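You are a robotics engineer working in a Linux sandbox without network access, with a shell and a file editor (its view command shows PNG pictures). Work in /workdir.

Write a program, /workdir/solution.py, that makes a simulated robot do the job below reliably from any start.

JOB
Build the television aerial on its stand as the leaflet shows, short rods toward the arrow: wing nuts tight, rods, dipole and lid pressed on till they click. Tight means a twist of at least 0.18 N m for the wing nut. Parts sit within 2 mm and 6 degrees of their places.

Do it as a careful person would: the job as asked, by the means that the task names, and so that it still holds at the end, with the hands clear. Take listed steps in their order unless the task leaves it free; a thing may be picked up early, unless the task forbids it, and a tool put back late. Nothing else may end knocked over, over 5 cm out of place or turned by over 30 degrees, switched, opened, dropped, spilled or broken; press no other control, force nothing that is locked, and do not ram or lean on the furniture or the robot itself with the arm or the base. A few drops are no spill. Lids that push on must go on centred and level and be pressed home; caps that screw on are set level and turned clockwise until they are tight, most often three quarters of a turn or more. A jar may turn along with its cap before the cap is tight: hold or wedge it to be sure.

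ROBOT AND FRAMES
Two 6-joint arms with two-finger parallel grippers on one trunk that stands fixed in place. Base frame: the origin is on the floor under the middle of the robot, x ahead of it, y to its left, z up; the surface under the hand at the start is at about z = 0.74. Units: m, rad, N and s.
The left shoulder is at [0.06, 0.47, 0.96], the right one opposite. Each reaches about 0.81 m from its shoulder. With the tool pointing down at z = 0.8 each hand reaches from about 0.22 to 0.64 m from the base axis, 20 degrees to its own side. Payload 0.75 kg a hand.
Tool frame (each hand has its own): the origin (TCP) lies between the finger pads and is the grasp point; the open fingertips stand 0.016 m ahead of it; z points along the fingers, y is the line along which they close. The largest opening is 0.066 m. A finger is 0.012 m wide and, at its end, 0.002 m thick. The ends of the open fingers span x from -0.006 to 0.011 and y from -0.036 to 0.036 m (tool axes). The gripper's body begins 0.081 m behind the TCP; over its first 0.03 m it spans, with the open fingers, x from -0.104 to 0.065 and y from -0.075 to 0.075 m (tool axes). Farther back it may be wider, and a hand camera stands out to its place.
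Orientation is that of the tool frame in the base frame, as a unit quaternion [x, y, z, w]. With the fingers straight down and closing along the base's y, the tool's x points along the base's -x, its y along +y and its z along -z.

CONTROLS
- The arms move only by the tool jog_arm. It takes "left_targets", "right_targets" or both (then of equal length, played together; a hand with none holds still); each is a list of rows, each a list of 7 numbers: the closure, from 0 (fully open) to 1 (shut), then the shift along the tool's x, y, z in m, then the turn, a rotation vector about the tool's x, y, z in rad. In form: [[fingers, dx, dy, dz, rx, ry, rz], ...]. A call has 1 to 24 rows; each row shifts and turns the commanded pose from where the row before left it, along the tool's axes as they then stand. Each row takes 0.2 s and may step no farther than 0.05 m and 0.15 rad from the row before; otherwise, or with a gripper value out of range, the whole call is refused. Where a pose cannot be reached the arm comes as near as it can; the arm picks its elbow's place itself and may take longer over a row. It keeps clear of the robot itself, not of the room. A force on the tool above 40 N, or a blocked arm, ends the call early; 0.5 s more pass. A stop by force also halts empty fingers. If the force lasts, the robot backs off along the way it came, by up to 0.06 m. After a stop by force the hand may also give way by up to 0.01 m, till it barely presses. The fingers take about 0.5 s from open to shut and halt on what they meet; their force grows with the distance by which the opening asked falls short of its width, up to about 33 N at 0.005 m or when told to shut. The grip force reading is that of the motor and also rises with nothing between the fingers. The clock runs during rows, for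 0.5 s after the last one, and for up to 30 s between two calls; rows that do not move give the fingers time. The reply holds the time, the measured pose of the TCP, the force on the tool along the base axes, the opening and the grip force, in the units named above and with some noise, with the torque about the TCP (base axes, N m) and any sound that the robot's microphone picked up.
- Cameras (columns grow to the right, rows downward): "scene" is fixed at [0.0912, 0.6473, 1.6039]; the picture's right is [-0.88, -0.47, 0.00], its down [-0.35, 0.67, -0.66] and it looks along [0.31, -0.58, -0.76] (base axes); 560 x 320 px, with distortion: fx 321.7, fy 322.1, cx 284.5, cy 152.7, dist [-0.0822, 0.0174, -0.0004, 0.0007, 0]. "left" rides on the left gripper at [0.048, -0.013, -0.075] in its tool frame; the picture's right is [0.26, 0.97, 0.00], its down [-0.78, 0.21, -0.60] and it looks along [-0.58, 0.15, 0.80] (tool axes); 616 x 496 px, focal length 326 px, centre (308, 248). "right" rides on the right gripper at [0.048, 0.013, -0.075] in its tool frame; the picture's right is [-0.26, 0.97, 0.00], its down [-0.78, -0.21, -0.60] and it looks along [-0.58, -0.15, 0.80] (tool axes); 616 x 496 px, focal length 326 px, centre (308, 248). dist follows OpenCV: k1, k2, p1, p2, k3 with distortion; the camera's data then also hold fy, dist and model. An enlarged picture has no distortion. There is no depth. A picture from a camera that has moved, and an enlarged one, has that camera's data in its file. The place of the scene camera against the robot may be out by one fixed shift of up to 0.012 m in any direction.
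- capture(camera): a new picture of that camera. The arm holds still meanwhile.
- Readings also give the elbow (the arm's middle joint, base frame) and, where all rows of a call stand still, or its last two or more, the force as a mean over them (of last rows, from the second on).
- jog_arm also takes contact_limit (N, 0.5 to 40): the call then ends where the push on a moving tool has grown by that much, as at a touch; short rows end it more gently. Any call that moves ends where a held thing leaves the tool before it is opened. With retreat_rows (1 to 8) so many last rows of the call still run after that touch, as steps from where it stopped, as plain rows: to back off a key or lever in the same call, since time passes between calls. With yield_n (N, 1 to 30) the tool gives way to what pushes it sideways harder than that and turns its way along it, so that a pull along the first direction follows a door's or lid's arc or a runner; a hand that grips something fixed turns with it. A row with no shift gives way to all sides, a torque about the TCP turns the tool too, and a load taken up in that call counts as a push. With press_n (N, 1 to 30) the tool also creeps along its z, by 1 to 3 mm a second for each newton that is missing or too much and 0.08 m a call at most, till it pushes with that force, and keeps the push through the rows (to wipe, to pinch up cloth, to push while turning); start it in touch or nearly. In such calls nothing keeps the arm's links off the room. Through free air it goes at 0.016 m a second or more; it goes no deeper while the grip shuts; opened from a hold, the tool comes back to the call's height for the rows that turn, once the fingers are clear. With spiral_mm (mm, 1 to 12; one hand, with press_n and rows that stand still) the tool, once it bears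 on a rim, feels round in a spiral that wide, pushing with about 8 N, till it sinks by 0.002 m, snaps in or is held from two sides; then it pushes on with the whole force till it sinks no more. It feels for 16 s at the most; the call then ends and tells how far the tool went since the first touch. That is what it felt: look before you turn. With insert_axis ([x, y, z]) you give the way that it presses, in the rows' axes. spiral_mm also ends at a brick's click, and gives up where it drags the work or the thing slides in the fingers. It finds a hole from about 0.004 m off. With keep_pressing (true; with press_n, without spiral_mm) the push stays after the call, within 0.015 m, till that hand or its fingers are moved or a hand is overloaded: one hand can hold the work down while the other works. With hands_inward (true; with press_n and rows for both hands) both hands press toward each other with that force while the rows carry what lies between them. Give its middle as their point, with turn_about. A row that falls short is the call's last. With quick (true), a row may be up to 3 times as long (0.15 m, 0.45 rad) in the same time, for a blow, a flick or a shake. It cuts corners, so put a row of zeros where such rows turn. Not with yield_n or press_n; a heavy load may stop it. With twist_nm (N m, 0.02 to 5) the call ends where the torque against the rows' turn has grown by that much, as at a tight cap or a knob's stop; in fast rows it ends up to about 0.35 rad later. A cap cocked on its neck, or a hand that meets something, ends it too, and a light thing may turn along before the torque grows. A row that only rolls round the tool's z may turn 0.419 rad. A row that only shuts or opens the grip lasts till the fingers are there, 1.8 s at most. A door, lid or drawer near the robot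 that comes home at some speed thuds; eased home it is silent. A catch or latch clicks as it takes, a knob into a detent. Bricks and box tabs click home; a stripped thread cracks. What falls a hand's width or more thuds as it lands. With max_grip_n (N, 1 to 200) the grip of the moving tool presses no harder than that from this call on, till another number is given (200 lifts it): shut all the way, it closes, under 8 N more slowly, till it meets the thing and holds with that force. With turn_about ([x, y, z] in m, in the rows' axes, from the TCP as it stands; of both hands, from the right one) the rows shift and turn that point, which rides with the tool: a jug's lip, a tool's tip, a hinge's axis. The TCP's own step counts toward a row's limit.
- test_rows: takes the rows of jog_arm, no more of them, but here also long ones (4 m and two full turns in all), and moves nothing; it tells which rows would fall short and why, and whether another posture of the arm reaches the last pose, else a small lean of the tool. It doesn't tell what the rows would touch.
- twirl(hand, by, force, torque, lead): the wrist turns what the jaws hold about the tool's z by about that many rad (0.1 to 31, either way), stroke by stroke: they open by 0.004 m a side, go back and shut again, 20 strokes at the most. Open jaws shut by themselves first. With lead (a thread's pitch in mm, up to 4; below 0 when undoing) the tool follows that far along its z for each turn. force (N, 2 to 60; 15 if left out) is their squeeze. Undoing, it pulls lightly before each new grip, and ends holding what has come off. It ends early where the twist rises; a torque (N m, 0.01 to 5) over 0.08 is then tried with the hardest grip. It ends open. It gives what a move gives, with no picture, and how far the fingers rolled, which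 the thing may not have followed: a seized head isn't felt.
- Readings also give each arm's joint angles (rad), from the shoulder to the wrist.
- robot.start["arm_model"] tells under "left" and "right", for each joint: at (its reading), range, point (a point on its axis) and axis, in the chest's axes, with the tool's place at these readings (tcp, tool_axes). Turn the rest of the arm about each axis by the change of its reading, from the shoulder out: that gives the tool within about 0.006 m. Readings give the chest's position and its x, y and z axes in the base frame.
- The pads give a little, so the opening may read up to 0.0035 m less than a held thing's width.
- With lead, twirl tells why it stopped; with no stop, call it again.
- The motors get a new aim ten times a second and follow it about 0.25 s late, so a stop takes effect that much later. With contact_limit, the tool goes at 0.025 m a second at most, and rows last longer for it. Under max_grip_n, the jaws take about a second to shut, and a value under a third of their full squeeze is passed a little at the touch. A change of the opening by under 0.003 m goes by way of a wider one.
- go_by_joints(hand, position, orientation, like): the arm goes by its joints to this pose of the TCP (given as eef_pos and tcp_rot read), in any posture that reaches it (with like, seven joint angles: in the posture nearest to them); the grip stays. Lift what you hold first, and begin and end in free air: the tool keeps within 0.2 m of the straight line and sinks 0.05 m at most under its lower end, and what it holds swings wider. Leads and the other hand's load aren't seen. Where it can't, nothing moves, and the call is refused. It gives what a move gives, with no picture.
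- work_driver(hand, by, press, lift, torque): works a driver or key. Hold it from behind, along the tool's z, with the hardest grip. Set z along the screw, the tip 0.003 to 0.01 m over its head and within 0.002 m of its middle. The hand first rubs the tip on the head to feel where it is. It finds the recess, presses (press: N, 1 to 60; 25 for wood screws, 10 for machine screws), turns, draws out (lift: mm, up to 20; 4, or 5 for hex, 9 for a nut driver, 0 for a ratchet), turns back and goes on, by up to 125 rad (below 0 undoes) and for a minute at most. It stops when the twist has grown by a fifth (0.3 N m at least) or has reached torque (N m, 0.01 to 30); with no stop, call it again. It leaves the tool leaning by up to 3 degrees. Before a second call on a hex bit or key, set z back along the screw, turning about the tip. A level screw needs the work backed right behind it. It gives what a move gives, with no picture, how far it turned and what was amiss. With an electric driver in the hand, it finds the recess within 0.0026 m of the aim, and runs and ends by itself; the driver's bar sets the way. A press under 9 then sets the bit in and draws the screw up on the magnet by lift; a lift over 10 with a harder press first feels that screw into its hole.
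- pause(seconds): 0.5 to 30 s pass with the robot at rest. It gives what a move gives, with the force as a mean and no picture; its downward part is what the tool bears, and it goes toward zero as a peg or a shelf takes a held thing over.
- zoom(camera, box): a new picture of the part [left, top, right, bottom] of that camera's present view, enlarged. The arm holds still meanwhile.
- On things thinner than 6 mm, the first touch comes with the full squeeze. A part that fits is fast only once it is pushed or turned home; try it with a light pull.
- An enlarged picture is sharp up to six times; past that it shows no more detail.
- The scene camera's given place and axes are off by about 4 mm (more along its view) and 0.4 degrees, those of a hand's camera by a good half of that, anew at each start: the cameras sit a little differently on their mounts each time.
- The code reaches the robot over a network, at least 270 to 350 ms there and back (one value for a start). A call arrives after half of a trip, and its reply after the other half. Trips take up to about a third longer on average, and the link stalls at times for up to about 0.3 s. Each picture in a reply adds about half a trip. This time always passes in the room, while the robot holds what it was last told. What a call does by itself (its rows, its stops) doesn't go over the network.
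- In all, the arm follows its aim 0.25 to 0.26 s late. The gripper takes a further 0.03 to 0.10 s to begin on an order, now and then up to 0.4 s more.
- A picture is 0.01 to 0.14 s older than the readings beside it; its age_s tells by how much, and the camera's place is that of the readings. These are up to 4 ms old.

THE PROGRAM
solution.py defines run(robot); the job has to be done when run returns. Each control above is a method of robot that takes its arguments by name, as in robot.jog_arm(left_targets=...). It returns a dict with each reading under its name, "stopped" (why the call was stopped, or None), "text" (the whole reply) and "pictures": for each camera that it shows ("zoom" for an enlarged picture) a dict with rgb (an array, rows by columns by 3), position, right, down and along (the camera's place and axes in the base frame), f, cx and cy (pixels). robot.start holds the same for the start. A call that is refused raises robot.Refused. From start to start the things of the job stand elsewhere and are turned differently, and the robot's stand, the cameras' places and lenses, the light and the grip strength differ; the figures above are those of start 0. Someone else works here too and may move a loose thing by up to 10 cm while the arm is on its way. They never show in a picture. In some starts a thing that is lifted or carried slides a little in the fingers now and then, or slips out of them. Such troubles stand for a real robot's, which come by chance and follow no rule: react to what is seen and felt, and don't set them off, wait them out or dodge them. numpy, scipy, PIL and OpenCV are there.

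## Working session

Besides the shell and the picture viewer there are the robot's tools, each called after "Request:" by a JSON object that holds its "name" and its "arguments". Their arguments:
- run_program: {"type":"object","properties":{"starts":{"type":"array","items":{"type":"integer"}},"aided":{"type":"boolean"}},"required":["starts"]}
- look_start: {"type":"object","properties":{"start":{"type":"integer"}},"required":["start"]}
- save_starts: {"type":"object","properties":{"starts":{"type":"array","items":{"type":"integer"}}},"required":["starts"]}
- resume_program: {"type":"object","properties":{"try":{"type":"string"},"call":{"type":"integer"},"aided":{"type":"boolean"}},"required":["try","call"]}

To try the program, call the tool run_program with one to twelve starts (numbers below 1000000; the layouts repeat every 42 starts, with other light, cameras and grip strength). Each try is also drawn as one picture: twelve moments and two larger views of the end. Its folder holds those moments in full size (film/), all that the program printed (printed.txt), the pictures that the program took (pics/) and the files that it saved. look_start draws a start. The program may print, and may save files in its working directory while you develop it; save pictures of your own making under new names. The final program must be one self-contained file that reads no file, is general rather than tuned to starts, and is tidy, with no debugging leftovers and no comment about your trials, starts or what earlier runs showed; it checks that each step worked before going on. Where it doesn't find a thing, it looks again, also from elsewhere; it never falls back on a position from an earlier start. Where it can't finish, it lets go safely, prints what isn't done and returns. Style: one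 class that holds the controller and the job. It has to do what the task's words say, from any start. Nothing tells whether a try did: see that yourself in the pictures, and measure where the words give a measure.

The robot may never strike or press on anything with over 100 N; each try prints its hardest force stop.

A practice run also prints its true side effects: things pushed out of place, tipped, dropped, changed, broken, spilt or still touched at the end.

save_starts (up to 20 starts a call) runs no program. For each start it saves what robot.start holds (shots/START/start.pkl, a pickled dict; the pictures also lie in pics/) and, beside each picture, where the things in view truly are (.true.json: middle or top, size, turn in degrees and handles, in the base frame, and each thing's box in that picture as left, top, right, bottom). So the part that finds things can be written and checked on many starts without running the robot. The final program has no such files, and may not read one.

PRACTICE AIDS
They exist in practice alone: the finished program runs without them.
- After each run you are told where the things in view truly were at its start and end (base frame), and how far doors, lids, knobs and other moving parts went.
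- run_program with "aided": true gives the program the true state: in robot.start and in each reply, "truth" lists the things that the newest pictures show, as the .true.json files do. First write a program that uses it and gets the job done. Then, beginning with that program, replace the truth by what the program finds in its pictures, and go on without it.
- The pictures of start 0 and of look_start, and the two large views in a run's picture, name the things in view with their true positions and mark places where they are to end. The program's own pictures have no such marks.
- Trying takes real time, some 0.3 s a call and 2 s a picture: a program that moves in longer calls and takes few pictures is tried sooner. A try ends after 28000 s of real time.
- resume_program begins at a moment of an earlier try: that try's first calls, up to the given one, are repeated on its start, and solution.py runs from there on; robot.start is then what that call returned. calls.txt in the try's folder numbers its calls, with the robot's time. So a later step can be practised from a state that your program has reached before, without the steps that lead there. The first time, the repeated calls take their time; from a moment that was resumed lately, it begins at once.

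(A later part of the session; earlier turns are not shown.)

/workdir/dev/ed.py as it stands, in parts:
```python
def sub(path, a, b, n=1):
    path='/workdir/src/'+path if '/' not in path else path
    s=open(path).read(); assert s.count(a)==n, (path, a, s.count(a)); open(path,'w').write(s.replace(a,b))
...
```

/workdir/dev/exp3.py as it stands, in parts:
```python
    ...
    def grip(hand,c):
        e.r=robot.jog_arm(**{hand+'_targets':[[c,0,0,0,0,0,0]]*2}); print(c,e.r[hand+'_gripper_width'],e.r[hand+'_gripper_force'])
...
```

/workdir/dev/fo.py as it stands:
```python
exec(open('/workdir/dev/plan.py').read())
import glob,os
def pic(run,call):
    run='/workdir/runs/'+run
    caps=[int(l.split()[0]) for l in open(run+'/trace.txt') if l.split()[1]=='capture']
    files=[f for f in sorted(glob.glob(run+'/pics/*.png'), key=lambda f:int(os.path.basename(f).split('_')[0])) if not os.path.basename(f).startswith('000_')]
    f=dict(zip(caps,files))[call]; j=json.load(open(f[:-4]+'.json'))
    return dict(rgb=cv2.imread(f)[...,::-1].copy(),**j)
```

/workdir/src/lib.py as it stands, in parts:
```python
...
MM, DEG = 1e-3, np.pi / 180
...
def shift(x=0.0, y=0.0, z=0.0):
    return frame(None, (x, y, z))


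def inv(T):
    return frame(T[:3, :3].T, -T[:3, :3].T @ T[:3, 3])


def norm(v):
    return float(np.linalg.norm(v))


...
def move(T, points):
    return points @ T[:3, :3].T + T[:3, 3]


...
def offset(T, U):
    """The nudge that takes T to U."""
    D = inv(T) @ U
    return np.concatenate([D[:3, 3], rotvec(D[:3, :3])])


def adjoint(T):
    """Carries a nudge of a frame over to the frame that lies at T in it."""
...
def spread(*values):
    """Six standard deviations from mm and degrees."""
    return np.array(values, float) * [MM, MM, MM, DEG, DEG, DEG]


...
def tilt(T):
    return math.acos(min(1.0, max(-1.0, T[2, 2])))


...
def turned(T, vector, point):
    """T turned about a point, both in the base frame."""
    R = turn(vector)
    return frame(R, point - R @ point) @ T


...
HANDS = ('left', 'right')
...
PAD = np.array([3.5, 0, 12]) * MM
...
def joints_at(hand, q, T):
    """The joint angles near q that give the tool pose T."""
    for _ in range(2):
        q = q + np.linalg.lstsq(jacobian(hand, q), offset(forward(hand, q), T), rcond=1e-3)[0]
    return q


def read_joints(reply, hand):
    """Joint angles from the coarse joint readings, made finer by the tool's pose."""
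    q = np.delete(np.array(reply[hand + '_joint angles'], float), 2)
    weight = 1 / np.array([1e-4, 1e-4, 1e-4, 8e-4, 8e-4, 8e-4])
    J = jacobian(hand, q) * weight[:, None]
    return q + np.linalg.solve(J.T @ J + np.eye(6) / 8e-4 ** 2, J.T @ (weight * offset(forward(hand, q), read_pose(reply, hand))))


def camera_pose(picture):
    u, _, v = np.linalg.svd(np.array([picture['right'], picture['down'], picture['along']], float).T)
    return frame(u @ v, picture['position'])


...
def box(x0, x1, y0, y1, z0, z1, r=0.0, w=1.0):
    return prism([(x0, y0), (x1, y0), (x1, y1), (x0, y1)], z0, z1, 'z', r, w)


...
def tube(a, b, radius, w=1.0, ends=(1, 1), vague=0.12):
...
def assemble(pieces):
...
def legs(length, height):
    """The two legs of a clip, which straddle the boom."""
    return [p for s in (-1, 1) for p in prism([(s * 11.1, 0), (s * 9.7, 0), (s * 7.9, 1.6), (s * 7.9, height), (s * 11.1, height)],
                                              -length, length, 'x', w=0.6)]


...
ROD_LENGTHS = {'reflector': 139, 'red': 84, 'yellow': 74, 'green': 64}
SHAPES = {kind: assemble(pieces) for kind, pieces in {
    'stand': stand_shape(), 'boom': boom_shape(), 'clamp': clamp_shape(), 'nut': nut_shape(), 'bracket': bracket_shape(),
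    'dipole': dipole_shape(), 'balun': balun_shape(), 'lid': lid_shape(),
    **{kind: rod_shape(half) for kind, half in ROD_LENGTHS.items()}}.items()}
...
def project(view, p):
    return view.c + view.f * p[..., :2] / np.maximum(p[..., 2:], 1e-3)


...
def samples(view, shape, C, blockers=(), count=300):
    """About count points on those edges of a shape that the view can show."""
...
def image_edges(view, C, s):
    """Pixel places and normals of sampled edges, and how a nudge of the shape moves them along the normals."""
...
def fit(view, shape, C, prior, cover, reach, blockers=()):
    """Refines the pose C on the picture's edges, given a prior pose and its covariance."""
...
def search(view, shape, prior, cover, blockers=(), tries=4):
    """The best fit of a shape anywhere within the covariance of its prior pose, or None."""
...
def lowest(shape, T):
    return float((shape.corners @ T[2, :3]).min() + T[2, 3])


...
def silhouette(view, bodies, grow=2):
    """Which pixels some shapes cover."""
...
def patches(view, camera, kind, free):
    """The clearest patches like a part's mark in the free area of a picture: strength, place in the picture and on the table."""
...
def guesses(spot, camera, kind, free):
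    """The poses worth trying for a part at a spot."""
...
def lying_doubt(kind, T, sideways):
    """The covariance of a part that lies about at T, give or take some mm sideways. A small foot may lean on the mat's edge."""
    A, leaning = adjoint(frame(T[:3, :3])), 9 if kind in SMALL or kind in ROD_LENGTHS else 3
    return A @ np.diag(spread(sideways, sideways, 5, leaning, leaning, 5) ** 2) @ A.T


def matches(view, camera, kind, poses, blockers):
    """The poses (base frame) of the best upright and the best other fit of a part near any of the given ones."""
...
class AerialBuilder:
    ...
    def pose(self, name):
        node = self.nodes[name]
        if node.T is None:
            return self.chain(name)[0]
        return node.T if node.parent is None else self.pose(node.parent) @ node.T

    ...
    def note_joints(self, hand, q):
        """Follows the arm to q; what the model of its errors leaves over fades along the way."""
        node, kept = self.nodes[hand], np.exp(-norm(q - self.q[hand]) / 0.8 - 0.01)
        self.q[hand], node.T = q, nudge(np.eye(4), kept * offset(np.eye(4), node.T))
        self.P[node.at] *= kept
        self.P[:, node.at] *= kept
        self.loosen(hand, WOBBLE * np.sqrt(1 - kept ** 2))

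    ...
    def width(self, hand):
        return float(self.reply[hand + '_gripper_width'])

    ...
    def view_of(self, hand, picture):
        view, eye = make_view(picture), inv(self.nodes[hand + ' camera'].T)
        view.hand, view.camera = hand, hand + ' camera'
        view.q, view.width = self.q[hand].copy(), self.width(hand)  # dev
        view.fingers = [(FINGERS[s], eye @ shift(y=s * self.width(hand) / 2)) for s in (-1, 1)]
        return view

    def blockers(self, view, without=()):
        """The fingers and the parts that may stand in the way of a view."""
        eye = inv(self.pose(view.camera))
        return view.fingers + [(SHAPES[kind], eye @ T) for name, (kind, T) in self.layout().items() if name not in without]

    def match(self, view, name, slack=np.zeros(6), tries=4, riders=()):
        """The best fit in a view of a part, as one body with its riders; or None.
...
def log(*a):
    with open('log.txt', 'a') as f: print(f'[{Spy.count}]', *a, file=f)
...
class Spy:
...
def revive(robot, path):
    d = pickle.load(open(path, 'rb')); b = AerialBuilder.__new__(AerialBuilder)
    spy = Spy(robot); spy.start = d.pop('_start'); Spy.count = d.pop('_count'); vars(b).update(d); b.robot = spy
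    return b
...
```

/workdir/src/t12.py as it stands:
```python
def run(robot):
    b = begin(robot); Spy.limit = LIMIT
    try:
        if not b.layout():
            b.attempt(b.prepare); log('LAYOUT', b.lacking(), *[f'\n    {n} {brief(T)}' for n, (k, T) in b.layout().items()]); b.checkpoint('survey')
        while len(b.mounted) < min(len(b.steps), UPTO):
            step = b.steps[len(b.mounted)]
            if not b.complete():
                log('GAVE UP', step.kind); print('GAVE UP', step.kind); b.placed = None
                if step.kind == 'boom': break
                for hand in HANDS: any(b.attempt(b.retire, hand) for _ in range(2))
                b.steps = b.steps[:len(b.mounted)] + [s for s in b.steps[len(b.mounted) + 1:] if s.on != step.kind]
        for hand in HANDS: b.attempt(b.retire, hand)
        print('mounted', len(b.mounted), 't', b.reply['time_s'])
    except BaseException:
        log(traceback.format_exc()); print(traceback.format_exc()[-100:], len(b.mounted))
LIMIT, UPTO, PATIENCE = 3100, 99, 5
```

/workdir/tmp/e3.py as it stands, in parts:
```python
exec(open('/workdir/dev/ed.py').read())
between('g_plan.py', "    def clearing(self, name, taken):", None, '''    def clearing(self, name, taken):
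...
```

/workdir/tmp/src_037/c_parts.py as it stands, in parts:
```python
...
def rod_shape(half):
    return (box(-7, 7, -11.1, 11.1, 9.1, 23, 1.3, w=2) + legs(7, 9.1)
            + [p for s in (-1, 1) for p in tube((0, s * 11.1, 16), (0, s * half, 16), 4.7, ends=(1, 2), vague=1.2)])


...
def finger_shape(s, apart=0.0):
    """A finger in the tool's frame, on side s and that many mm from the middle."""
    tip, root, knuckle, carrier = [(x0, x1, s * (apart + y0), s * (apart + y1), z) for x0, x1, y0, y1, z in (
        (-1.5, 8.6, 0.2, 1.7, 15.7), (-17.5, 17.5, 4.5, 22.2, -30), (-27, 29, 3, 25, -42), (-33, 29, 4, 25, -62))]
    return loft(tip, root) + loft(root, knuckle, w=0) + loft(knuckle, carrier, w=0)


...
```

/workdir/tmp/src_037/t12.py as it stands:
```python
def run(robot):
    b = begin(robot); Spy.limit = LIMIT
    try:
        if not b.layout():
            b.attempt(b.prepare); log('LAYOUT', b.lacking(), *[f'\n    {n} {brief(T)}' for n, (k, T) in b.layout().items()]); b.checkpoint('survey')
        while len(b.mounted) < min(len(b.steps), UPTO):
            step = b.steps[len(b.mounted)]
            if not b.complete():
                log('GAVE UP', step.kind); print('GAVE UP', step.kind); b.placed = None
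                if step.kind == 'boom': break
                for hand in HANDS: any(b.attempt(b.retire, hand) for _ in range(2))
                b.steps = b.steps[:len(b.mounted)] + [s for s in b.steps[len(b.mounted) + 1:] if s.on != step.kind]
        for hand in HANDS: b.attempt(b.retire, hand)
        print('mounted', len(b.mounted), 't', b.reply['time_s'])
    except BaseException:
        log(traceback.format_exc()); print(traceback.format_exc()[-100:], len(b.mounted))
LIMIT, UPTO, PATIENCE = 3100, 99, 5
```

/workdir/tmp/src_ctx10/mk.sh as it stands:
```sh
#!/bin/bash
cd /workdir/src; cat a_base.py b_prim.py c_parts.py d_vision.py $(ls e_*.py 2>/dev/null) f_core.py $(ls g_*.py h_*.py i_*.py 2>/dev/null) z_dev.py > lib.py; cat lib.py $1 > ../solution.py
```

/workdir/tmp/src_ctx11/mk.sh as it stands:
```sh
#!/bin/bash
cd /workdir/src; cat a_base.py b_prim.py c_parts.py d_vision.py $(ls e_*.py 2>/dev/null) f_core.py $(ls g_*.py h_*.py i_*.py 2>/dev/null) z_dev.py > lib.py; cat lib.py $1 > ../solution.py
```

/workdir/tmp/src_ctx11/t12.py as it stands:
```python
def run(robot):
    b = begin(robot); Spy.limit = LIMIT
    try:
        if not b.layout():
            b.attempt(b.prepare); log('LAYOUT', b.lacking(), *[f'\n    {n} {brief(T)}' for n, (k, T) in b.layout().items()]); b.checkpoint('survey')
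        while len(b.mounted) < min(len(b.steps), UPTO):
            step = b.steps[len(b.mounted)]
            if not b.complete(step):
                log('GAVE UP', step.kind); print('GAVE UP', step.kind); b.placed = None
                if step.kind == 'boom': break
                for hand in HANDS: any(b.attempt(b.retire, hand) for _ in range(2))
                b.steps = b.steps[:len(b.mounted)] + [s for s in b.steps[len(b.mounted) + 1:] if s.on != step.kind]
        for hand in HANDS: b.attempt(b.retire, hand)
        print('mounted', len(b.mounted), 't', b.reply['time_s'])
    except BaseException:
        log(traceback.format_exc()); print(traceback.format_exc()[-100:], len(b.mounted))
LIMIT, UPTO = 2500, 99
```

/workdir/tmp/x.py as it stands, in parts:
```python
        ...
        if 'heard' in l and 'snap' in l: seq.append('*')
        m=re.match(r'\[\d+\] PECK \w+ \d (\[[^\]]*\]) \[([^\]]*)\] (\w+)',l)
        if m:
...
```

View /workdir/tmp/a.png

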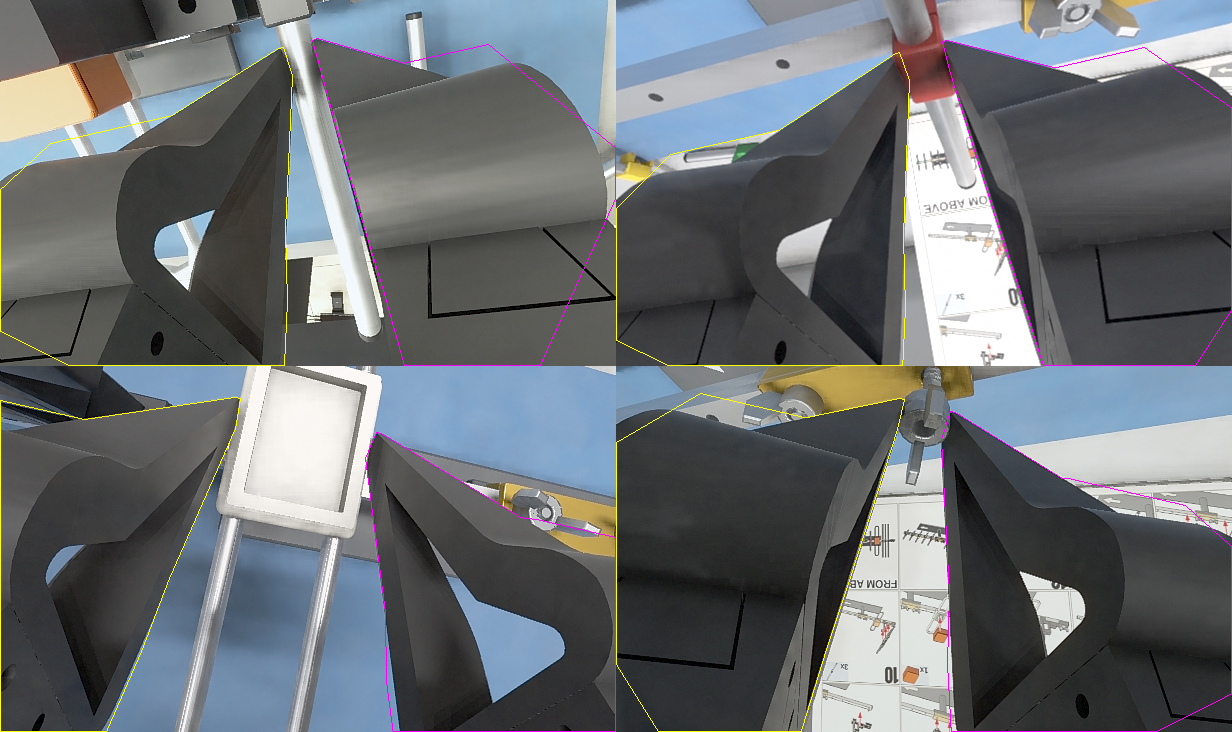

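```bash
cd /workdir; python3 - <<'EOF'
exec(open('/workdir/dev/ed.py').read())
sub('src/c_parts.py',"(-27, 29, 3, 25, -42), (-33, 29, 4, 25, -62))]","(-27, 28, 6.4, 25, -42), (-33, 29, 8.3, 25, -62))]")
EOF
cat > dev/pk3.py <<'EOF'
import re,glob,sys,collections
import numpy as np
S=collections.defaultdict(list)
for f in sorted(glob.glob(f'/workdir/runs/{sys.argv[1]}_*/log.txt')):
    L=open(f).read().split('\n'); cur=None; w=0
    for i,l in enumerate(L):
        m=re.match(r'\[(\d+)\] gripped .* w (\S+)',l)
        if m: w=float(m[2])
        m=re.match(r'\[(\d+)\] mount ([a-z]+)( \d)? (left|right) cost',l)
        if m: cur=[f.split('start')[1].split('/')[0]+'/'+m[1]+m[4][0],0,'']; S[m[2] if m[2] not in ('red','yellow','green') else 'director','tube' if w<0.011 else 'clip'].append(cur)
        m=re.search(r'lean (\d+) room',l)
        if m and cur: cur[1]=int(m[1])
        m=re.match(r'\[(\d+)\] PECK ([a-z]+)( \d)? \[(.*?)\] \[(.*?)\] (\w+) (\S+)',l)
        if m:
            h=float(m[5].split()[2]); cur[2]+='!' if m[6]=='True' else 'H' if h>6 else 'm' if h>1.5 else 'z' if h>-1.5 else 'S'
for k,v in S.items():
    if k[0] in sys.argv[2:]: print(k,len(v),'first ok',sum(c[2]=='!' for c in v)); print('   ','  '.join(f'{c[0]} L{c[1]} {c[2]}' for c in v if c[2]!='!'))
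EOF
python3 dev/pk3.py 037 director reflector dipole
```

```text
('dipole', 'clip') 13 first ok 9
    12/550r L9 H!  17/525l L8 H!  2/609l L8 SS!  7/597l L40 HHH!
('reflector', 'tube') 36 first ok 21
    12/923r L2 z  12/987r L0   12/989r L16 S  12/1060r L6 H  12/1123r L2 HSzzHmm  15/865l L6 SS!  17/751l L15 Hz  19/693l L13 SHSS  19/781l L18 HH  19/837l L17 Sz  2/1012l L14 SSS  5/977l L3 S  5/1022l L9   7/902l L4 SmHHHHHH  9/854l L15 SSS
('reflector', 'clip') 7 first ok 4
    12/1259r L1 zzzzzzzz  12/1445r L7 z  5/1090l L16 H!
('director', 'tube') 4 first ok 1
    14/1134r L23 SHS  14/1211r L22 Sm  17/1031r L10 SHHS!
('director', 'clip') 49 first ok 32
    15/1074r L15 zzzzzzzz  15/1571r L3   17/899l L4 H!  17/1167r L1 H!  19/1146r L10 H!  2/1278l L18 HHzHHHHH  2/1414l L16 HHHHzHHH  2/1553l L15 HHHHHHHH  2/1728l L16 HHHHz  5/1319r L4   7/1221r L17 m!  9/1061l L9 H!  9/1204r L3 zzzzzzzz  9/1440r L20 mmmzzmzz  9/1578r L3 mmmmmm  9/1684r L1 mmmmmmmm  9/1830r L0 
```

```bash
cd /workdir; cat > dev/low.py <<'EOF'
import re,sys
for a in sys.argv[2:]:
    s,n=a.split('/'); n=int(n); L=open(f'/workdir/runs/{sys.argv[1]}_start{s}/log.txt').read().split('\n'); on=False; print('==',a,end=' ')
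    for i,l in enumerate(L):
        if re.match(rf'\[{n}\] mount',l): on=True
        if not on: continue
        if 'in hand [' in l: print(' '.join(l[l.index('doubt'):].split())[:140])
        m=re.match(r'\[\d+\] lower \[(.*?)\] F \[(.*?)\]',l)
        if m: v=m[1].split(); print(f"   {v[0]},{v[1]},{v[2]} F{m[2].split(',')[2]}",end='')
        if 'PECK' in l:
            T=[eval(x[x.index('{'):]) for x in L[i+1:i+4] if 'TRUTH' in x]; t=max(T,key=lambda t:t['tilt']); print('\n   ',l[l.index('] [',12)+2:],t['centre'],t['tilt']); break
EOF
python3 dev/low.py 037 15/865 19/693 2/1012 5/977 7/902 9/854 17/1031 14/1134 17/751 | cut -c1-230
```

```text
== 15/865 doubt [0.3 0.2 0.3 0.6 0.6 0.3] lean 6 room 0.006894085960351724 in hand [-0.9 2.1 -1.7 5.9 3.4 0.2]
   -0.8,1.1,10.2 F 0.6   -0.,0.7,5.4 F 0.9   -0.5,0.3,4.6 F 2.3   -1.1,0.3,3. F 2.8   -0.9,0.3,2.2 F 5.3   -0.7,-0.1,-0.2 F 8.4
    [ 0.1  0.8 -3.7  1.3 -0.1  0.3] False 0.0 [0.51, 0.194, 0.9] 12
== 19/693 doubt [0.3 0.2 0.3 0.5 0.6 0.2] lean 13 room 0.008088245202436256 in hand [-0.7 -1.7 -2.4 -5.9 3.1 0.4]
   -0.1,-0.2,10.1 F 0.4   -0.2,-1.3,7.8 F 1.6   0.5,-1.2,5.4 F 3.2   0.5,-2.3,4.1 F 5.8   0.2,-3.7,0. F 2.9   0.6,-3.6,-2.8 F 3.0
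    [ 0.6 -3.6 -2.8 -0.8 -0.3  0.4] False 0.0 [0.509, 0.3, 0.869] 9
== 2/1012 doubt [0.3 0.7 1.2 2.2 0.6 0.3] lean 14 room 0.010152561662786441 in hand [ 0.3 -0.7 -0.1 -4.9 -2. -0.4]
   -0.2,0.3,11.6 F 1.2   0.5,-0.3,7.9 F 1.1   -0.,-1.4,6.5 F 3.8   0.2,-1.2,3.3 F 2.1   0.4,-0.8,-0.5 F 2.4   0.5,-0.9,-2. F 4.2   0.9,-1.,-4.7 F 4.7
    [ 0.9 -1.  -4.7  2.4 -0.4 -0.2] False 0.0 [0.467, 0.303, 0.937] 23
== 5/977 doubt [0.3 0.4 0.4 0.9 0.6 0.4] lean 3 room 0.0008808244395752439 in hand [-1. -2. 4.3 -7.1 5.3 0.4]
   0.2,-1.,10.1 F -0.6   0.2,-1.4,8.3 F 2.6   1.4,1.,7.3 F 4.3   1.,2.4,3.5 F 2.6   1.1,2.8,1.9 F 4.4   1.1,3.3,0.1 F 5.0   1.,3.5,-2.5 F 5.0
    [ 1.   3.5 -2.5 -6.5  2.4  0.1] False 0.0 [0.469, 0.221, 0.905] 21
== 7/902 doubt [0.2 0.3 0.3 0.7 0.5 0.2] lean 4 room -2.033992722442427e-05 in hand [-0.2 -0.9 1.7 4.5 -0.9 0.8]
   -0.1,-1.2,12.2 F 1.7   -0.3,-1.1,11.3 F 3.9   -0.6,-2.,8.4 F 4.5   -0.7,-0.4,0.6 F 0.6   -0.4,-0.5,-0.6 F 3.0   -0.6,-0.3,-2. F 5.1   -0.4,-0.5,-2.5 F 6.1
    [-0.4 -0.5 -2.5  1.8 -0.2 -0. ] False 0.0 [0.516, 0.284, 0.9] 9
== 9/854 doubt [0.2 0.2 0.3 0.5 0.4 0.2] lean 15 room 0.0034483479640729483 in hand [ 0.2 3.7 3.6 7. 1.9 -1.1]
   -0.2,-0.6,11.9 F 3.9   -0.8,-1.2,7.1 F 5.4   -1.4,-1.8,4.3 F 4.6   -0.3,0.3,-2. F 1.9   -0.2,0.3,-3. F 3.9
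    [-0.2  0.3 -3.   0.8 -1.1 -0.2] False 0.0 [0.462, 0.248, 0.867] 8
== 17/1031 doubt [0.7 0.9 0.9 0.9 1.1 0.3] lean 10 room 0.008123641559738548 in hand [ 1.8 -2.8 0.8 -3. -6. -1.8]
   -1.2,0.7,9.4 F 2.6   0.9,-0.6,9.1 F 3.8   1.5,-1.1,9. F 3.4   2.1,-2.3,3.3 F 2.5   2.,-2.3,0.1 F 1.6   1.7,-2.3,-0.1 F 4.0   1.5,-2.7,-1.5 F 9.2
    [ 1.4 -2.7 -2.3  0.2 -0.4  0.1] False 0.0 [0.463, -0.056, 0.85] 9
== 14/1134 doubt [0.2 0.1 0.3 0.3 0.4 0.2] lean 23 room 0.009559445031410062 in hand [ 0.3 0.5 -0.6 0. -1. -0.2]
   -0.5,-0.,10.7 F -1.2   -0.4,-0.4,8.1 F 0.7   -1.4,0.3,7.7 F 2.4   -0.9,0.2,5.7 F 2.8   -1.6,0.5,4.8 F 5.2   -2.2,0.6,4.8 F 7.3
    [-3.2 -2.6 -3.  -0.9  0.2  0.6] False 0.0 [0.486, 0.036, 0.855] 17
== 17/751 doubt [0.3 0.3 0.4 0.6 0.7 0.3] lean 15 room 0.008467601600607236 in hand [-0.1 2.9 0.9 6.8 -0.3 0.9]
   0.3,1.9,9.8 F 1.2   0.5,1.3,9.3 F 7.4
    [ 0.5  1.3  9.3  0.5 -0.1  0.2] False 0.0 [0.466, 0.301, 0.943] 7
```

```bash
cd /workdir; ./src/mk.sh t12.py; cat > dev/sw.py <<'EOF'
exec(open('/workdir/dev/fo.py').read())
def cases(kinds,run='037'):
    for f in sorted(glob.glob(f'/workdir/runs/{run}_*/state/*hover*.pkl')):
        if any(k in f for k in kinds): yield f.split('/')[3],f
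def load(f):
    b=revive(R,f); hand=next(filter(b.load,HANDS)); call=Spy.count
    return b,hand,b.load(hand),b.view_of(hand,pic(f.split('/')[3],call)),call
def show(v,items,box,scale=2):
    im=cv2.resize(((v.rgb[...,::-1]/255.)**0.7*255).astype(np.uint8),None,fx=scale,fy=scale,interpolation=cv2.INTER_CUBIC)
    for shape,C,col in items:
        s=samples(v,shape,C,v.fingers,500)
        for x,y in np.rint((image_edges(v,C,s)[0]+0.5)*scale-0.5).astype(int): im[y,x]=col
    return im[int(box[1]*scale):int(box[3]*scale),int(box[0]*scale):int(box[2]*scale)]
EOF
python3 - <<'EOF'
exec(open('/workdir/dev/sw.py').read())
ims=[]
for run,f in cases(['reflector']):
    if (run,f.split('/')[-1][:3]) in (('037_start17','075'),('037_start9','085'),('037_start19','069')):
        b,hand,name,v,call=load(f); eye=inv(b.nodes[hand+' camera'].T)
        ims.append(show(v,[(SHAPES['reflector'],eye@b.nodes[name].T,(255,0,255)),(SHAPES['reflector'],eye@inv(b.grip[hand].G),(0,255,255))],(180,0,430,496))); print(f,hand)
cv2.imwrite('/workdir/tmp/a.png',np.hstack(ims))
EOF
```

```text
/workdir/runs/037_start17/state/0757_hover reflector 2.pkl left
```

View /workdir/tmp/a.png

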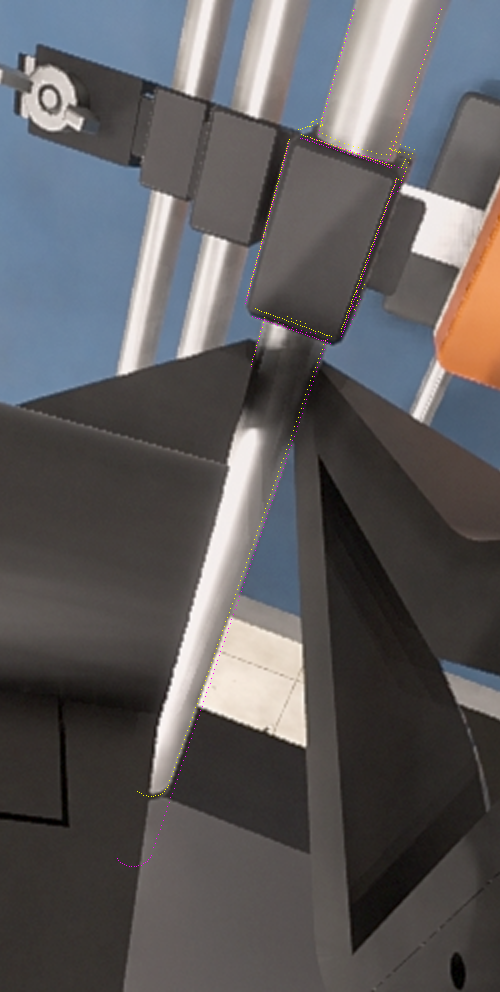

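```bash
cd /workdir; cat src/b_prim.py | sed -n 1,104p
```

```text
# ---------------------------------------------------------------- shapes (drawn in mm, kept in m)
AXES = {'z': np.eye(3), 'y': np.eye(3)[:, [0, 2, 1]], 'x': np.eye(3)[:, [1, 2, 0]]}


def edge(a, b, n1, n2, r=0.0, w=1.0, vague=0.12):
    """An edge from a to b between faces with these normals: its rounding, its weight and how vaguely pictures show it."""
    return np.concatenate([np.multiply(a, 1e-3), np.multiply(b, 1e-3), n1, n2, [r * 1e-3, w, vague * 1e-3]])


def prism(poly, lo, hi, axis='z', r=0.0, w=1.0):
    """A convex outline drawn out along an axis, with its edges rounded by r."""
    M, P = AXES[axis], np.array(poly, float)
    D = np.roll(P, -1, 0) - P
    N = np.c_[D[:, 1], -D[:, 0]] / np.linalg.norm(D, axis=1)[:, None]
    N *= np.sign(N[0] @ (P[0] - P.mean(0)))
    B = np.roll(N, 1, 0)
    Q = P - r * (N + B) / (1 + (N * B).sum(1))[:, None]
    at, ez, edges = (lambda p, z: M @ [p[0], p[1], z]), M[:, 2], []
    for i in range(len(P)):
        j, n = (i + 1) % len(P), at(N[i], 0)
        edges += [edge(at(Q[i], lo + r), at(Q[j], lo + r), n, -ez, r, w), edge(at(Q[i], hi - r), at(Q[j], hi - r), n, ez, r, w),
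                  edge(at(Q[i], lo + r), at(Q[i], hi - r), n, at(B[i], 0), r, w)]
    planes = [np.append(at(n, 0), n @ p * 1e-3) for n, p in zip(N, P)] + [np.append(ez, hi * 1e-3), np.append(-ez, -lo * 1e-3)]
    corners = np.array([at(p, z) for p in P for z in (lo, hi)]) * 1e-3
    return [Rec(edges=edges if w else [], planes=np.array(planes), corners=corners, slack=0.45e-3 * r + 1e-4)]


def box(x0, x1, y0, y1, z0, z1, r=0.0, w=1.0):
    return prism([(x0, y0), (x1, y0), (x1, y1), (x0, y1)], z0, z1, 'z', r, w)


def loft(low, high, w=1.0):
    """The solid between two level rectangles, each given as x0, x1, y0, y1, z."""
    A, B = [np.array([[x0, y0, z], [x1, y0, z], [x1, y1, z], [x0, y1, z]], float) for x0, x1, y0, y1, z in (low, high)]
    middle = (A.mean(0) + B.mean(0)) / 2
    outward = lambda n, p: unit(n) * np.sign(n @ (p - middle))
    N = [outward(np.cross(A[(i + 1) % 4] - A[i], B[i] - A[i]), A[i]) for i in range(4)]
    ez, edges = outward(np.array([0, 0, 1.0]), B[0]), []
    for i in range(4):
        j = (i + 1) % 4
        edges += [edge(A[i], A[j], N[i], -ez, 0, w), edge(B[i], B[j], N[i], ez, 0, w), edge(A[i], B[i], N[i], N[i - 1], 0, w)]
    planes = [np.append(n, n @ p * 1e-3) for n, p in zip(N + [ez, -ez], list(A) + [B[0], A[0]])]
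    return [Rec(edges=edges if w else [], planes=np.array(planes), corners=np.vstack([A, B]) * 1e-3, slack=1e-4)]


def spokes(axis, n):
    u = unit(np.cross(axis, [0.8, 0.6, 0] if abs(axis[2]) > 0.5 else [0, 0, 1]))
    a = np.arange(n + 1) * 2 * np.pi / n
    return np.outer(np.cos(a), u) + np.outer(np.sin(a), np.cross(axis, u))


def ring(centre, radius, axis=(0, 0, 1), w=1.0, rim=False):
    """A circle on a face, or (rim) the end of a cylinder."""
    axis = np.array(axis, float)
    S = spokes(axis, 16)
    edges = [edge(centre + 1.013 * radius * a, centre + 1.013 * radius * b, axis, unit(a + b) if rim else axis, 0, w) for a, b in zip(S, S[1:])]
    return [Rec(edges=edges, planes=None)]


def tube(a, b, radius, w=1.0, ends=(1, 1), vague=0.12):
    a, b = np.array(a, float), np.array(b, float)
    d, zero = unit(b - a), np.zeros(3)
    S = spokes(d, 8)[:8]
    planes = [np.append(s, (s @ a + radius) * 1e-3) for s in S] + [np.append(d, d @ b * 1e-3), np.append(-d, -d @ a * 1e-3)]
    out = [Rec(edges=[edge(p, q, zero, zero, radius, w, vague) for p, q in ((a, b), (b, a))], planes=np.array(planes),
               corners=np.vstack([a + radius * S, b + radius * S]) * 1e-3, slack=0.1e-3 * radius + 1e-4)]
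    for p, n, weight in ((a, -d, ends[0]), (b, d, ends[1])):
        if weight:
            out += ring(p, radius, n, w * weight, True)
    return out


def outline(points, normal=(0, 0, 1), w=1.0):
    return [Rec(edges=[edge(a, b, normal, normal, 0, w) for a, b in zip(points, points[1:] + points[:1])], planes=None)]


def seam(e, planes):
    """Whether a sharp edge is only where two solids meet flush."""
    inside = lambda way: ((planes @ np.append((e[:3] + e[3:6]) / 2 + 0.5e-3 * way, -1)).max(1) < 0).any()
    pairs = ((e[6:9], e[9:12]), (e[9:12], e[6:9]))
    return not e[12] and abs(e[6:9] @ e[9:12]) < 0.1 and any(inside(a - b) and not inside(a + b) for a, b in pairs)


def assemble(pieces):
    solids = [p for p in pieces if p.planes is not None]
    planes = np.zeros((len(solids), max([len(p.planes) for p in solids] + [1]), 4))
    planes[..., 3] = 1.0
    for row, p in zip(planes, solids):
        row[:len(p.planes)] = p.planes - [0, 0, 0, p.slack]
    edges = np.array([e for p in pieces for e in p.edges if not seam(e, planes)]).reshape(-1, 15)
    return Rec(edges=edges, planes=planes, solids=solids, corners=np.vstack([p.corners for p in solids]))


def joined(bodies):
    """One shape out of several, each at its pose."""
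    edges, planes, most = [], [], max(shape.planes.shape[1] for shape, _ in bodies)
    for shape, T in bodies:
        E, normals = shape.edges, shape.planes[..., :3] @ T[:3, :3].T
        edges.append(np.hstack([move(T, E[:, :3]), move(T, E[:, 3:6]), E[:, 6:9] @ T[:3, :3].T, E[:, 9:12] @ T[:3, :3].T, E[:, 12:]]))
        own = np.concatenate([normals, shape.planes[..., 3:] + normals @ T[:3, 3:]], 2)
        planes.append(np.pad(own, ((0, 0), (0, most - own.shape[1]), (0, 0)), 'edge'))
    return Rec(edges=np.vstack(edges), planes=np.vstack(planes), corners=np.vstack([move(T, shape.corners) for shape, T in bodies]))
```

```bash
cd /workdir; cat > dev/sw2.py <<'EOF'
exec(open('/workdir/dev/sw.py').read())
def rod(half,r=4.7,vague=1.2,w=2,cx=7,cy=11.1,top=23,zc=16,rr=1.3):
    return assemble(box(-cx, cx, -cy, cy, 9.1, top, rr, w=2) + legs(7, 9.1) + [p for s in (-1, 1) for p in tube((0, s * cy, zc), (0, s * half, zc), r, ends=(1, w), vague=vague)])
D=[]
for run,f in cases(list(ROD_LENGTHS)):
    b,hand,name,v,call=load(f); eye=inv(b.nodes[hand+' camera'].T)
    D.append(Rec(tag=run[9:]+'/'+str(call),v=v,kind=b.nodes[name].kind,eye=eye,nom=inv(b.grip[hand].G),est=b.nodes[name].T,tube=b.grip[hand].width<0.012,hand=hand,bl=b.blockers(v,[name])))
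pickle.dump(D,open('/workdir/tmp/rods.pkl','wb'))
EOF
python3 dev/sw2.py; cat > dev/sw3.py <<'EOF'
exec(open('/workdir/dev/sw.py').read()); exec(open('/workdir/dev/sw2.py').read().split('\n',1)[1].split('D=[]')[0])
D=[d for d in pickle.load(open('/workdir/tmp/rods.pkl','rb')) if not d.tag.startswith(('12/','15/1','9/1'))]
def swiv(d,T): return offset(d.nom,T)[3]/DEG*np.sign(d.nom[1,0])
def trial(**k):
    S={kind:rod(h,**k) for kind,h in ROD_LENGTHS.items()}; out=[]
    for d in D:
        way=adjoint(shift(*-PAD)@d.nom)[:,4]*4*DEG
        cover=np.diag(spread(1.2,1.5,1.5,1,3,2)**2)+np.outer(way,way)
        f=search(d.v,S[d.kind],d.eye@d.nom,cover,d.v.fingers)
        out.append((swiv(d,inv(d.eye)@f.C),f.score,*(inv(d.eye)@f.C-d.nom)[:3,3]*1e3,d.tube))
    return np.array(out)
if __name__=='__main__':
    e=np.array([swiv(d,d.est) for d in D]); t=np.array([d.tube for d in D]); print(len(D),'est tube',e[t].round(0),'clip',e[~t].round(0))
    for k in eval(sys.argv[1]):
        o=trial(**k); print(k,*[f'| {n} sw {np.median(o[m,0]):.1f}±{o[m,0].std():.1f} sc {o[m,1].mean():.3f} d {np.median(o[m,2:5],0).round(1)}' for n,m in (('tube',t),('clip',~t))])
EOF
python3 dev/sw3.py "[dict(r=r) for r in (4.7,4.85,5.0,5.15)]+[dict(r=r,vague=0.3) for r in (4.7,4.85,5.0,5.15)]"
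```

```text
72 est tube [ 2.  2.  1. -2.  0. -1.  3. -6.  3. -0. -7.  2.  3. -6. -6. -6.  4.  1.  0.  3.  2.  5.  5.  7. -1.  7.  2.  5.  0.  0.  7.  2.  1.] clip [ 1.  0. -0.  3.  1. -1. -1. -0.  1.  4.  1.  0. -0.  0. -1.  0.  2.  0.  0.  2.  2. -2.  0.  1.  1.  1.  1. -0.  2. -0. -2.  0. -0. -0. -4.  2. -1. -0.  3.]
{'r': 4.7} | tube sw 0.6±0.9 sc 0.611 d [ 0.4 -0.2 -0.7] | clip sw 0.3±1.1 sc 0.596 d [-0.  -0.  -0.6]
{'r': 4.85} | tube sw 0.7±0.9 sc 0.618 d [ 0.4 -0.2 -0.7] | clip sw 0.2±0.9 sc 0.606 d [ 0.  -0.  -0.6]
{'r': 5.0} | tube sw 0.7±1.1 sc 0.619 d [ 0.7 -0.3 -0.7] | clip sw 0.3±0.9 sc 0.606 d [ 0.1 -0.  -0.5]
{'r': 5.15} | tube sw 1.0±0.9 sc 0.616 d [ 0.4 -0.2 -0.9] | clip sw 0.4±1.0 sc 0.601 d [ 0.  -0.  -0.6]
{'r': 4.7, 'vague': 0.3} | tube sw 0.5±1.6 sc 0.528 d [ 0.5 -0.2 -1.3] | clip sw 1.1±1.4 sc 0.516 d [ 0.5 -0.2 -1.2]
{'r': 4.85, 'vague': 0.3} | tube sw 1.0±1.2 sc 0.558 d [ 0.8 -0.2 -1.3] | clip sw 0.3±1.0 sc 0.567 d [ 0.1 -0.2 -0.7]
{'r': 5.0, 'vague': 0.3} | tube sw 0.9±1.3 sc 0.567 d [ 0.4 -0.2 -0.7] | clip sw 0.1±0.9 sc 0.578 d [-0.4 -0.1 -0.1]
{'r': 5.15, 'vague': 0.3} | tube sw 0.9±1.1 sc 0.554 d [ 0.1 -0.3 -0.4] | clip sw -0.2±1.0 sc 0.544 d [-1.  -0.1  0.7]
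```

```bash
cd /workdir; cat > dev/sw4.py <<'EOF'
exec(open('/workdir/dev/sw3.py').read().split("if __name__")[0])
D=D[::2]
def conv(sig,errs,multi=0,**k):
    S={kind:rod(h,**k) for kind,h in ROD_LENGTHS.items()}; out=[]; t0=time.time()
    for d in D:
        row=[]
        for e in errs:
            start=turned(d.nom,np.array([0,e*DEG,0]),PAD)
            way=adjoint(shift(*-PAD)@start)[:,4]*sig*DEG
            cover=np.diag(spread(1.2,1.5,1.5,1,3,2)**2)+np.outer(way,way)
            f=search(d.v,S[d.kind],d.eye@start,cover,d.v.fingers)
            if multi:
                fs=[f]+[fit(d.v,S[d.kind],d.eye@turned(start,np.array([0,a*DEG,0]),PAD),d.eye@start,cover,6,d.v.fingers) for a in np.arange(-2.5*sig,2.5*sig+.1,multi)]
                f=max(filter(None,fs),key=lambda f:f.score-0.003*f.odd)
            row.append(swiv(d,inv(d.eye)@f.C))
        out.append(row)
    o=np.abs(np.array(out)); t=np.array([d.tube for d in D])
    print(sig,multi,k,'bad>2.5 tube',(o[t]>2.5).mean(0).round(2),'clip',(o[~t]>2.5).mean(0).round(2),'rms',np.sqrt((np.minimum(o,6)**2).mean()).round(1),f'{(time.time()-t0)/len(D)/len(errs):.2f}s')
for k in (dict(r=4.95,vague=1.2,w=2),dict(r=4.95,vague=0.5,w=2),dict(r=4.95,vague=0.5,w=5)):
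    conv(4,(-8,-4,4,8),**k); conv(20,(-25,-12,12,25),**k)
conv(4,(-8,-4,4,8),2.5,**k); conv(20,(-25,-12,12,25),3,**k)
EOF
python3 dev/sw4.py
```

```text
4 0 {'r': 4.95, 'vague': 1.2, 'w': 2} bad>2.5 tube [0.81 0.19 0.12 0.38] clip [0.55 0.25 0.35 0.55] rms 3.0 0.12s
20 0 {'r': 4.95, 'vague': 1.2, 'w': 2} bad>2.5 tube [0.25 0.19 0.44 0.44] clip [0.05 0.05 0.25 0.2 ] rms 2.3 0.15s
4 0 {'r': 4.95, 'vague': 0.5, 'w': 2} bad>2.5 tube [0.69 0.25 0.12 0.38] clip [0.4  0.15 0.25 0.45] rms 2.7 0.12s
20 0 {'r': 4.95, 'vague': 0.5, 'w': 2} bad>2.5 tube [0.31 0.19 0.5  0.38] clip [0.1  0.1  0.15 0.1 ] rms 2.3 0.13s
4 0 {'r': 4.95, 'vague': 0.5, 'w': 5} bad>2.5 tube [0.19 0.12 0.12 0.25] clip [0.3  0.05 0.35 0.35] rms 2.2 0.13s
20 0 {'r': 4.95, 'vague': 0.5, 'w': 5} bad>2.5 tube [0.19 0.12 0.5  0.31] clip [0.1  0.15 0.2  0.1 ] rms 2.2 0.16s
4 2.5 {'r': 4.95, 'vague': 0.5, 'w': 5} bad>2.5 tube [0.   0.06 0.06 0.  ] clip [0.05 0.05 0.15 0.2 ] rms 1.3 0.24s
20 3 {'r': 4.95, 'vague': 0.5, 'w': 5} bad>2.5 tube [0.06 0.06 0.06 0.19] clip [0.05 0.1  0.15 0.05] rms 1.4 0.76s
```

```bash
cd /workdir; python3 - <<'EOF'
exec(open('/workdir/dev/ed.py').read())
sub('src/c_parts.py',"(0, s * half, 16), 4.7, ends=(1, 2), vague=1.2)])","(0, s * half, 16), 4.95, ends=(1, 5), vague=0.7)])")
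EOF
./src/mk.sh t12.py; cat > dev/tk.py <<'EOF'
exec(open('/workdir/dev/sw.py').read())
import re
D=[]
for d in sorted(glob.glob('/workdir/runs/037_*')):
    run=os.path.basename(d); S=sorted(glob.glob(d+'/state/*.pkl'))
    for l in open(d+'/log.txt'):
        m=re.match(r'\[(\d+)\] take (red|yellow|green|reflector) (\d) (left|right)',l)
        if not m: continue
        call,kind,hand=int(m[1]),m[2],m[4]; name=kind+' '+m[3]
        b=revive(R,[f for f in S if int(os.path.basename(f)[:4])<=call][-1]); p=pic(run,call)
        tr=[x for x in open(d+'/trace.txt') if x.startswith(f'{call-1} ')][0]; w=float(tr.split()[-1])
        q=np.array(eval(re.findall(r'\[[^\]]*\]',tr)[1]))[[0,1,3,4,5,6]]
        b.reply={**b.reply,hand+'_gripper_width':w}
        b.note_joints(hand,joints_at(hand,read_joints({hand+'_joint angles':eval(re.findall(r'\[[^\]]*\]',tr)[1])},hand),camera_pose(p)@inv(b.lens[hand])))
        v=b.view_of(hand,p); cam=b.pose(v.camera); free=~silhouette(v,v.fingers,4); v.free=free
        at=move(b.pose(hand),PAD+[0,0,0.048])
        sp=[s for s in patches(v,cam,kind,free) if norm((s.place-at)[:2])<0.07]; best=None
        for s in sp[:2]:
            for T in matches(v,cam,kind,guesses(s,cam,kind,free),v.fingers):
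                f=fit(v,SHAPES[kind],inv(cam)@T,inv(cam)@T,lying_doubt(kind,T,5),5,v.fingers)
                if f and (best is None or f.score>best[0]): best=(f.score,cam@f.C)
        if best is None: print('none',run,call); continue
        D.append(Rec(tag=run[9:]+'/'+str(call),v=v,kind=kind,cam=cam,T=best[1],mat=b.pose('mat'),score=best[0]))
pickle.dump(D,open('/workdir/tmp/takes.pkl','wb'))
print(len(D),[(d.tag,round(tilt(d.T)/DEG),round(lowest(SHAPES[d.kind],d.T)*1e3)) for d in D if tilt(d.T)>0.3 or lowest(SHAPES[d.kind],d.T)<0.741])
EOF
time python3 dev/tk.py
```

```text
Traceback (most recent call last):
  File "/workdir/dev/tk.py", line 14, in <module>
    b.note_joints(hand,joints_at(hand,read_joints({hand+'_joint angles':eval(re.findall(r'\[[^\]]*\]',tr)[1])},hand),camera_pose(p)@inv(b.lens[hand])))
                                      ~~~~~~~~~~~^^^^^^^^^^^^^^^^^^^^^^^^^^^^^^^^^^^^^^^^^^^^^^^^^^^^^^^^^^^^^^^^^^^
  File "<string>", line 210, in read_joints
  File "<string>", line 195, in read_pose
KeyError: 'right_tcp_rot'

real	0m2.012s
user	0m1.853s
sys	0m0.112s
```

```bash
cd /workdir; sed -i "s/read_joints({hand+'_joint angles':eval(re.findall(r'\\\\\[\[^\\\\\]\]\*\\\\\]',tr)\[1\])},hand)/q/" dev/tk.py; grep -n "joints_at" dev/tk.py; time python3 dev/tk.py
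```

```text
14:        b.note_joints(hand,joints_at(hand,q,camera_pose(p)@inv(b.lens[hand])))
none 037_start15 941
none 037_start19 928
143 [('12/980', 90, 749), ('12/1029', 3, 734), ('12/1053', 3, 734), ('12/1091', 5, 733), ('12/1115', 3, 734), ('12/1251', 3, 733), ('12/1407', 91, 750), ('12/1422', 90, 749), ('12/1437', 2, 737), ('14/1039', 81, 749), ('14/1126', 2, 740), ('14/1203', 92, 754), ('14/1336', 2, 741), ('14/1365', 2, 740), ('15/1034', 89, 749), ('15/1048', 89, 749), ('15/1067', 87, 748), ('15/1242', 3, 740), ('15/1262', 91, 747), ('15/1282', 2, 740), ('15/1305', 1, 739), ('15/1431', 1, 741), ('17/1024', 2, 739), ('17/1160', 6, 738), ('19/1003', 85, 743), ('19/1108', 10, 740), ('2/1248', 5, 738), ('2/1406', 89, 754), ('5/940', 5, 737), ('5/1083', 13, 728), ('5/1178', 3, 738), ('7/1083', 1, 740), ('9/1196', 89, 741), ('9/1347', 89, 748), ('9/1361', 4, 732), ('9/1379', 88, 745), ('9/1395', 89, 747), ('9/1410', 2, 736), ('9/1430', 179, 740), ('9/1571', 180, 748), ('9/1675', 4, 741), ('9/1822', 7, 733)]
real	1m48.952s
user	1m36.736s
sys	0m2.117s
```

```bash
cd /workdir; cat > dev/tk2.py <<'EOF'
exec(open('/workdir/dev/sw.py').read())
D=pickle.load(open('/workdir/tmp/takes.pkl','rb'))
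def crop(d,items=(),h=55,sc=1.4):
    u=project(d.v,move(inv(d.cam)@d.T,np.array([0,0,0.014]))); pad=200
    im=show(d.v,items,(0,0,616,496),sc); im=cv2.copyMakeBorder(im,pad,pad,pad,pad,cv2.BORDER_CONSTANT)
    x,y=(u*sc).astype(int).clip(-100,900)+pad; H=int(h*sc); im=im[y-H:y+H,x-H:x+H].copy(); cv2.putText(im,d.tag,(2,12),0,0.45,(0,255,0)); return im
def sheet(ims,n):
    ims=list(ims)+[np.zeros_like(ims[0])]*(-len(ims)%n); cv2.imwrite('/workdir/tmp/a.png',np.vstack([np.hstack(ims[k:k+n]) for k in range(0,len(ims),n)]))
if __name__=='__main__': sheet([crop(d) for d in D if tilt(d.T)>0.3 or lowest(SHAPES[d.kind],d.T)<0.7385 or d.tag.startswith(('9/1','15/12','1/1'))],9)
EOF
python3 dev/tk2.py
```

```text
(no output)
```

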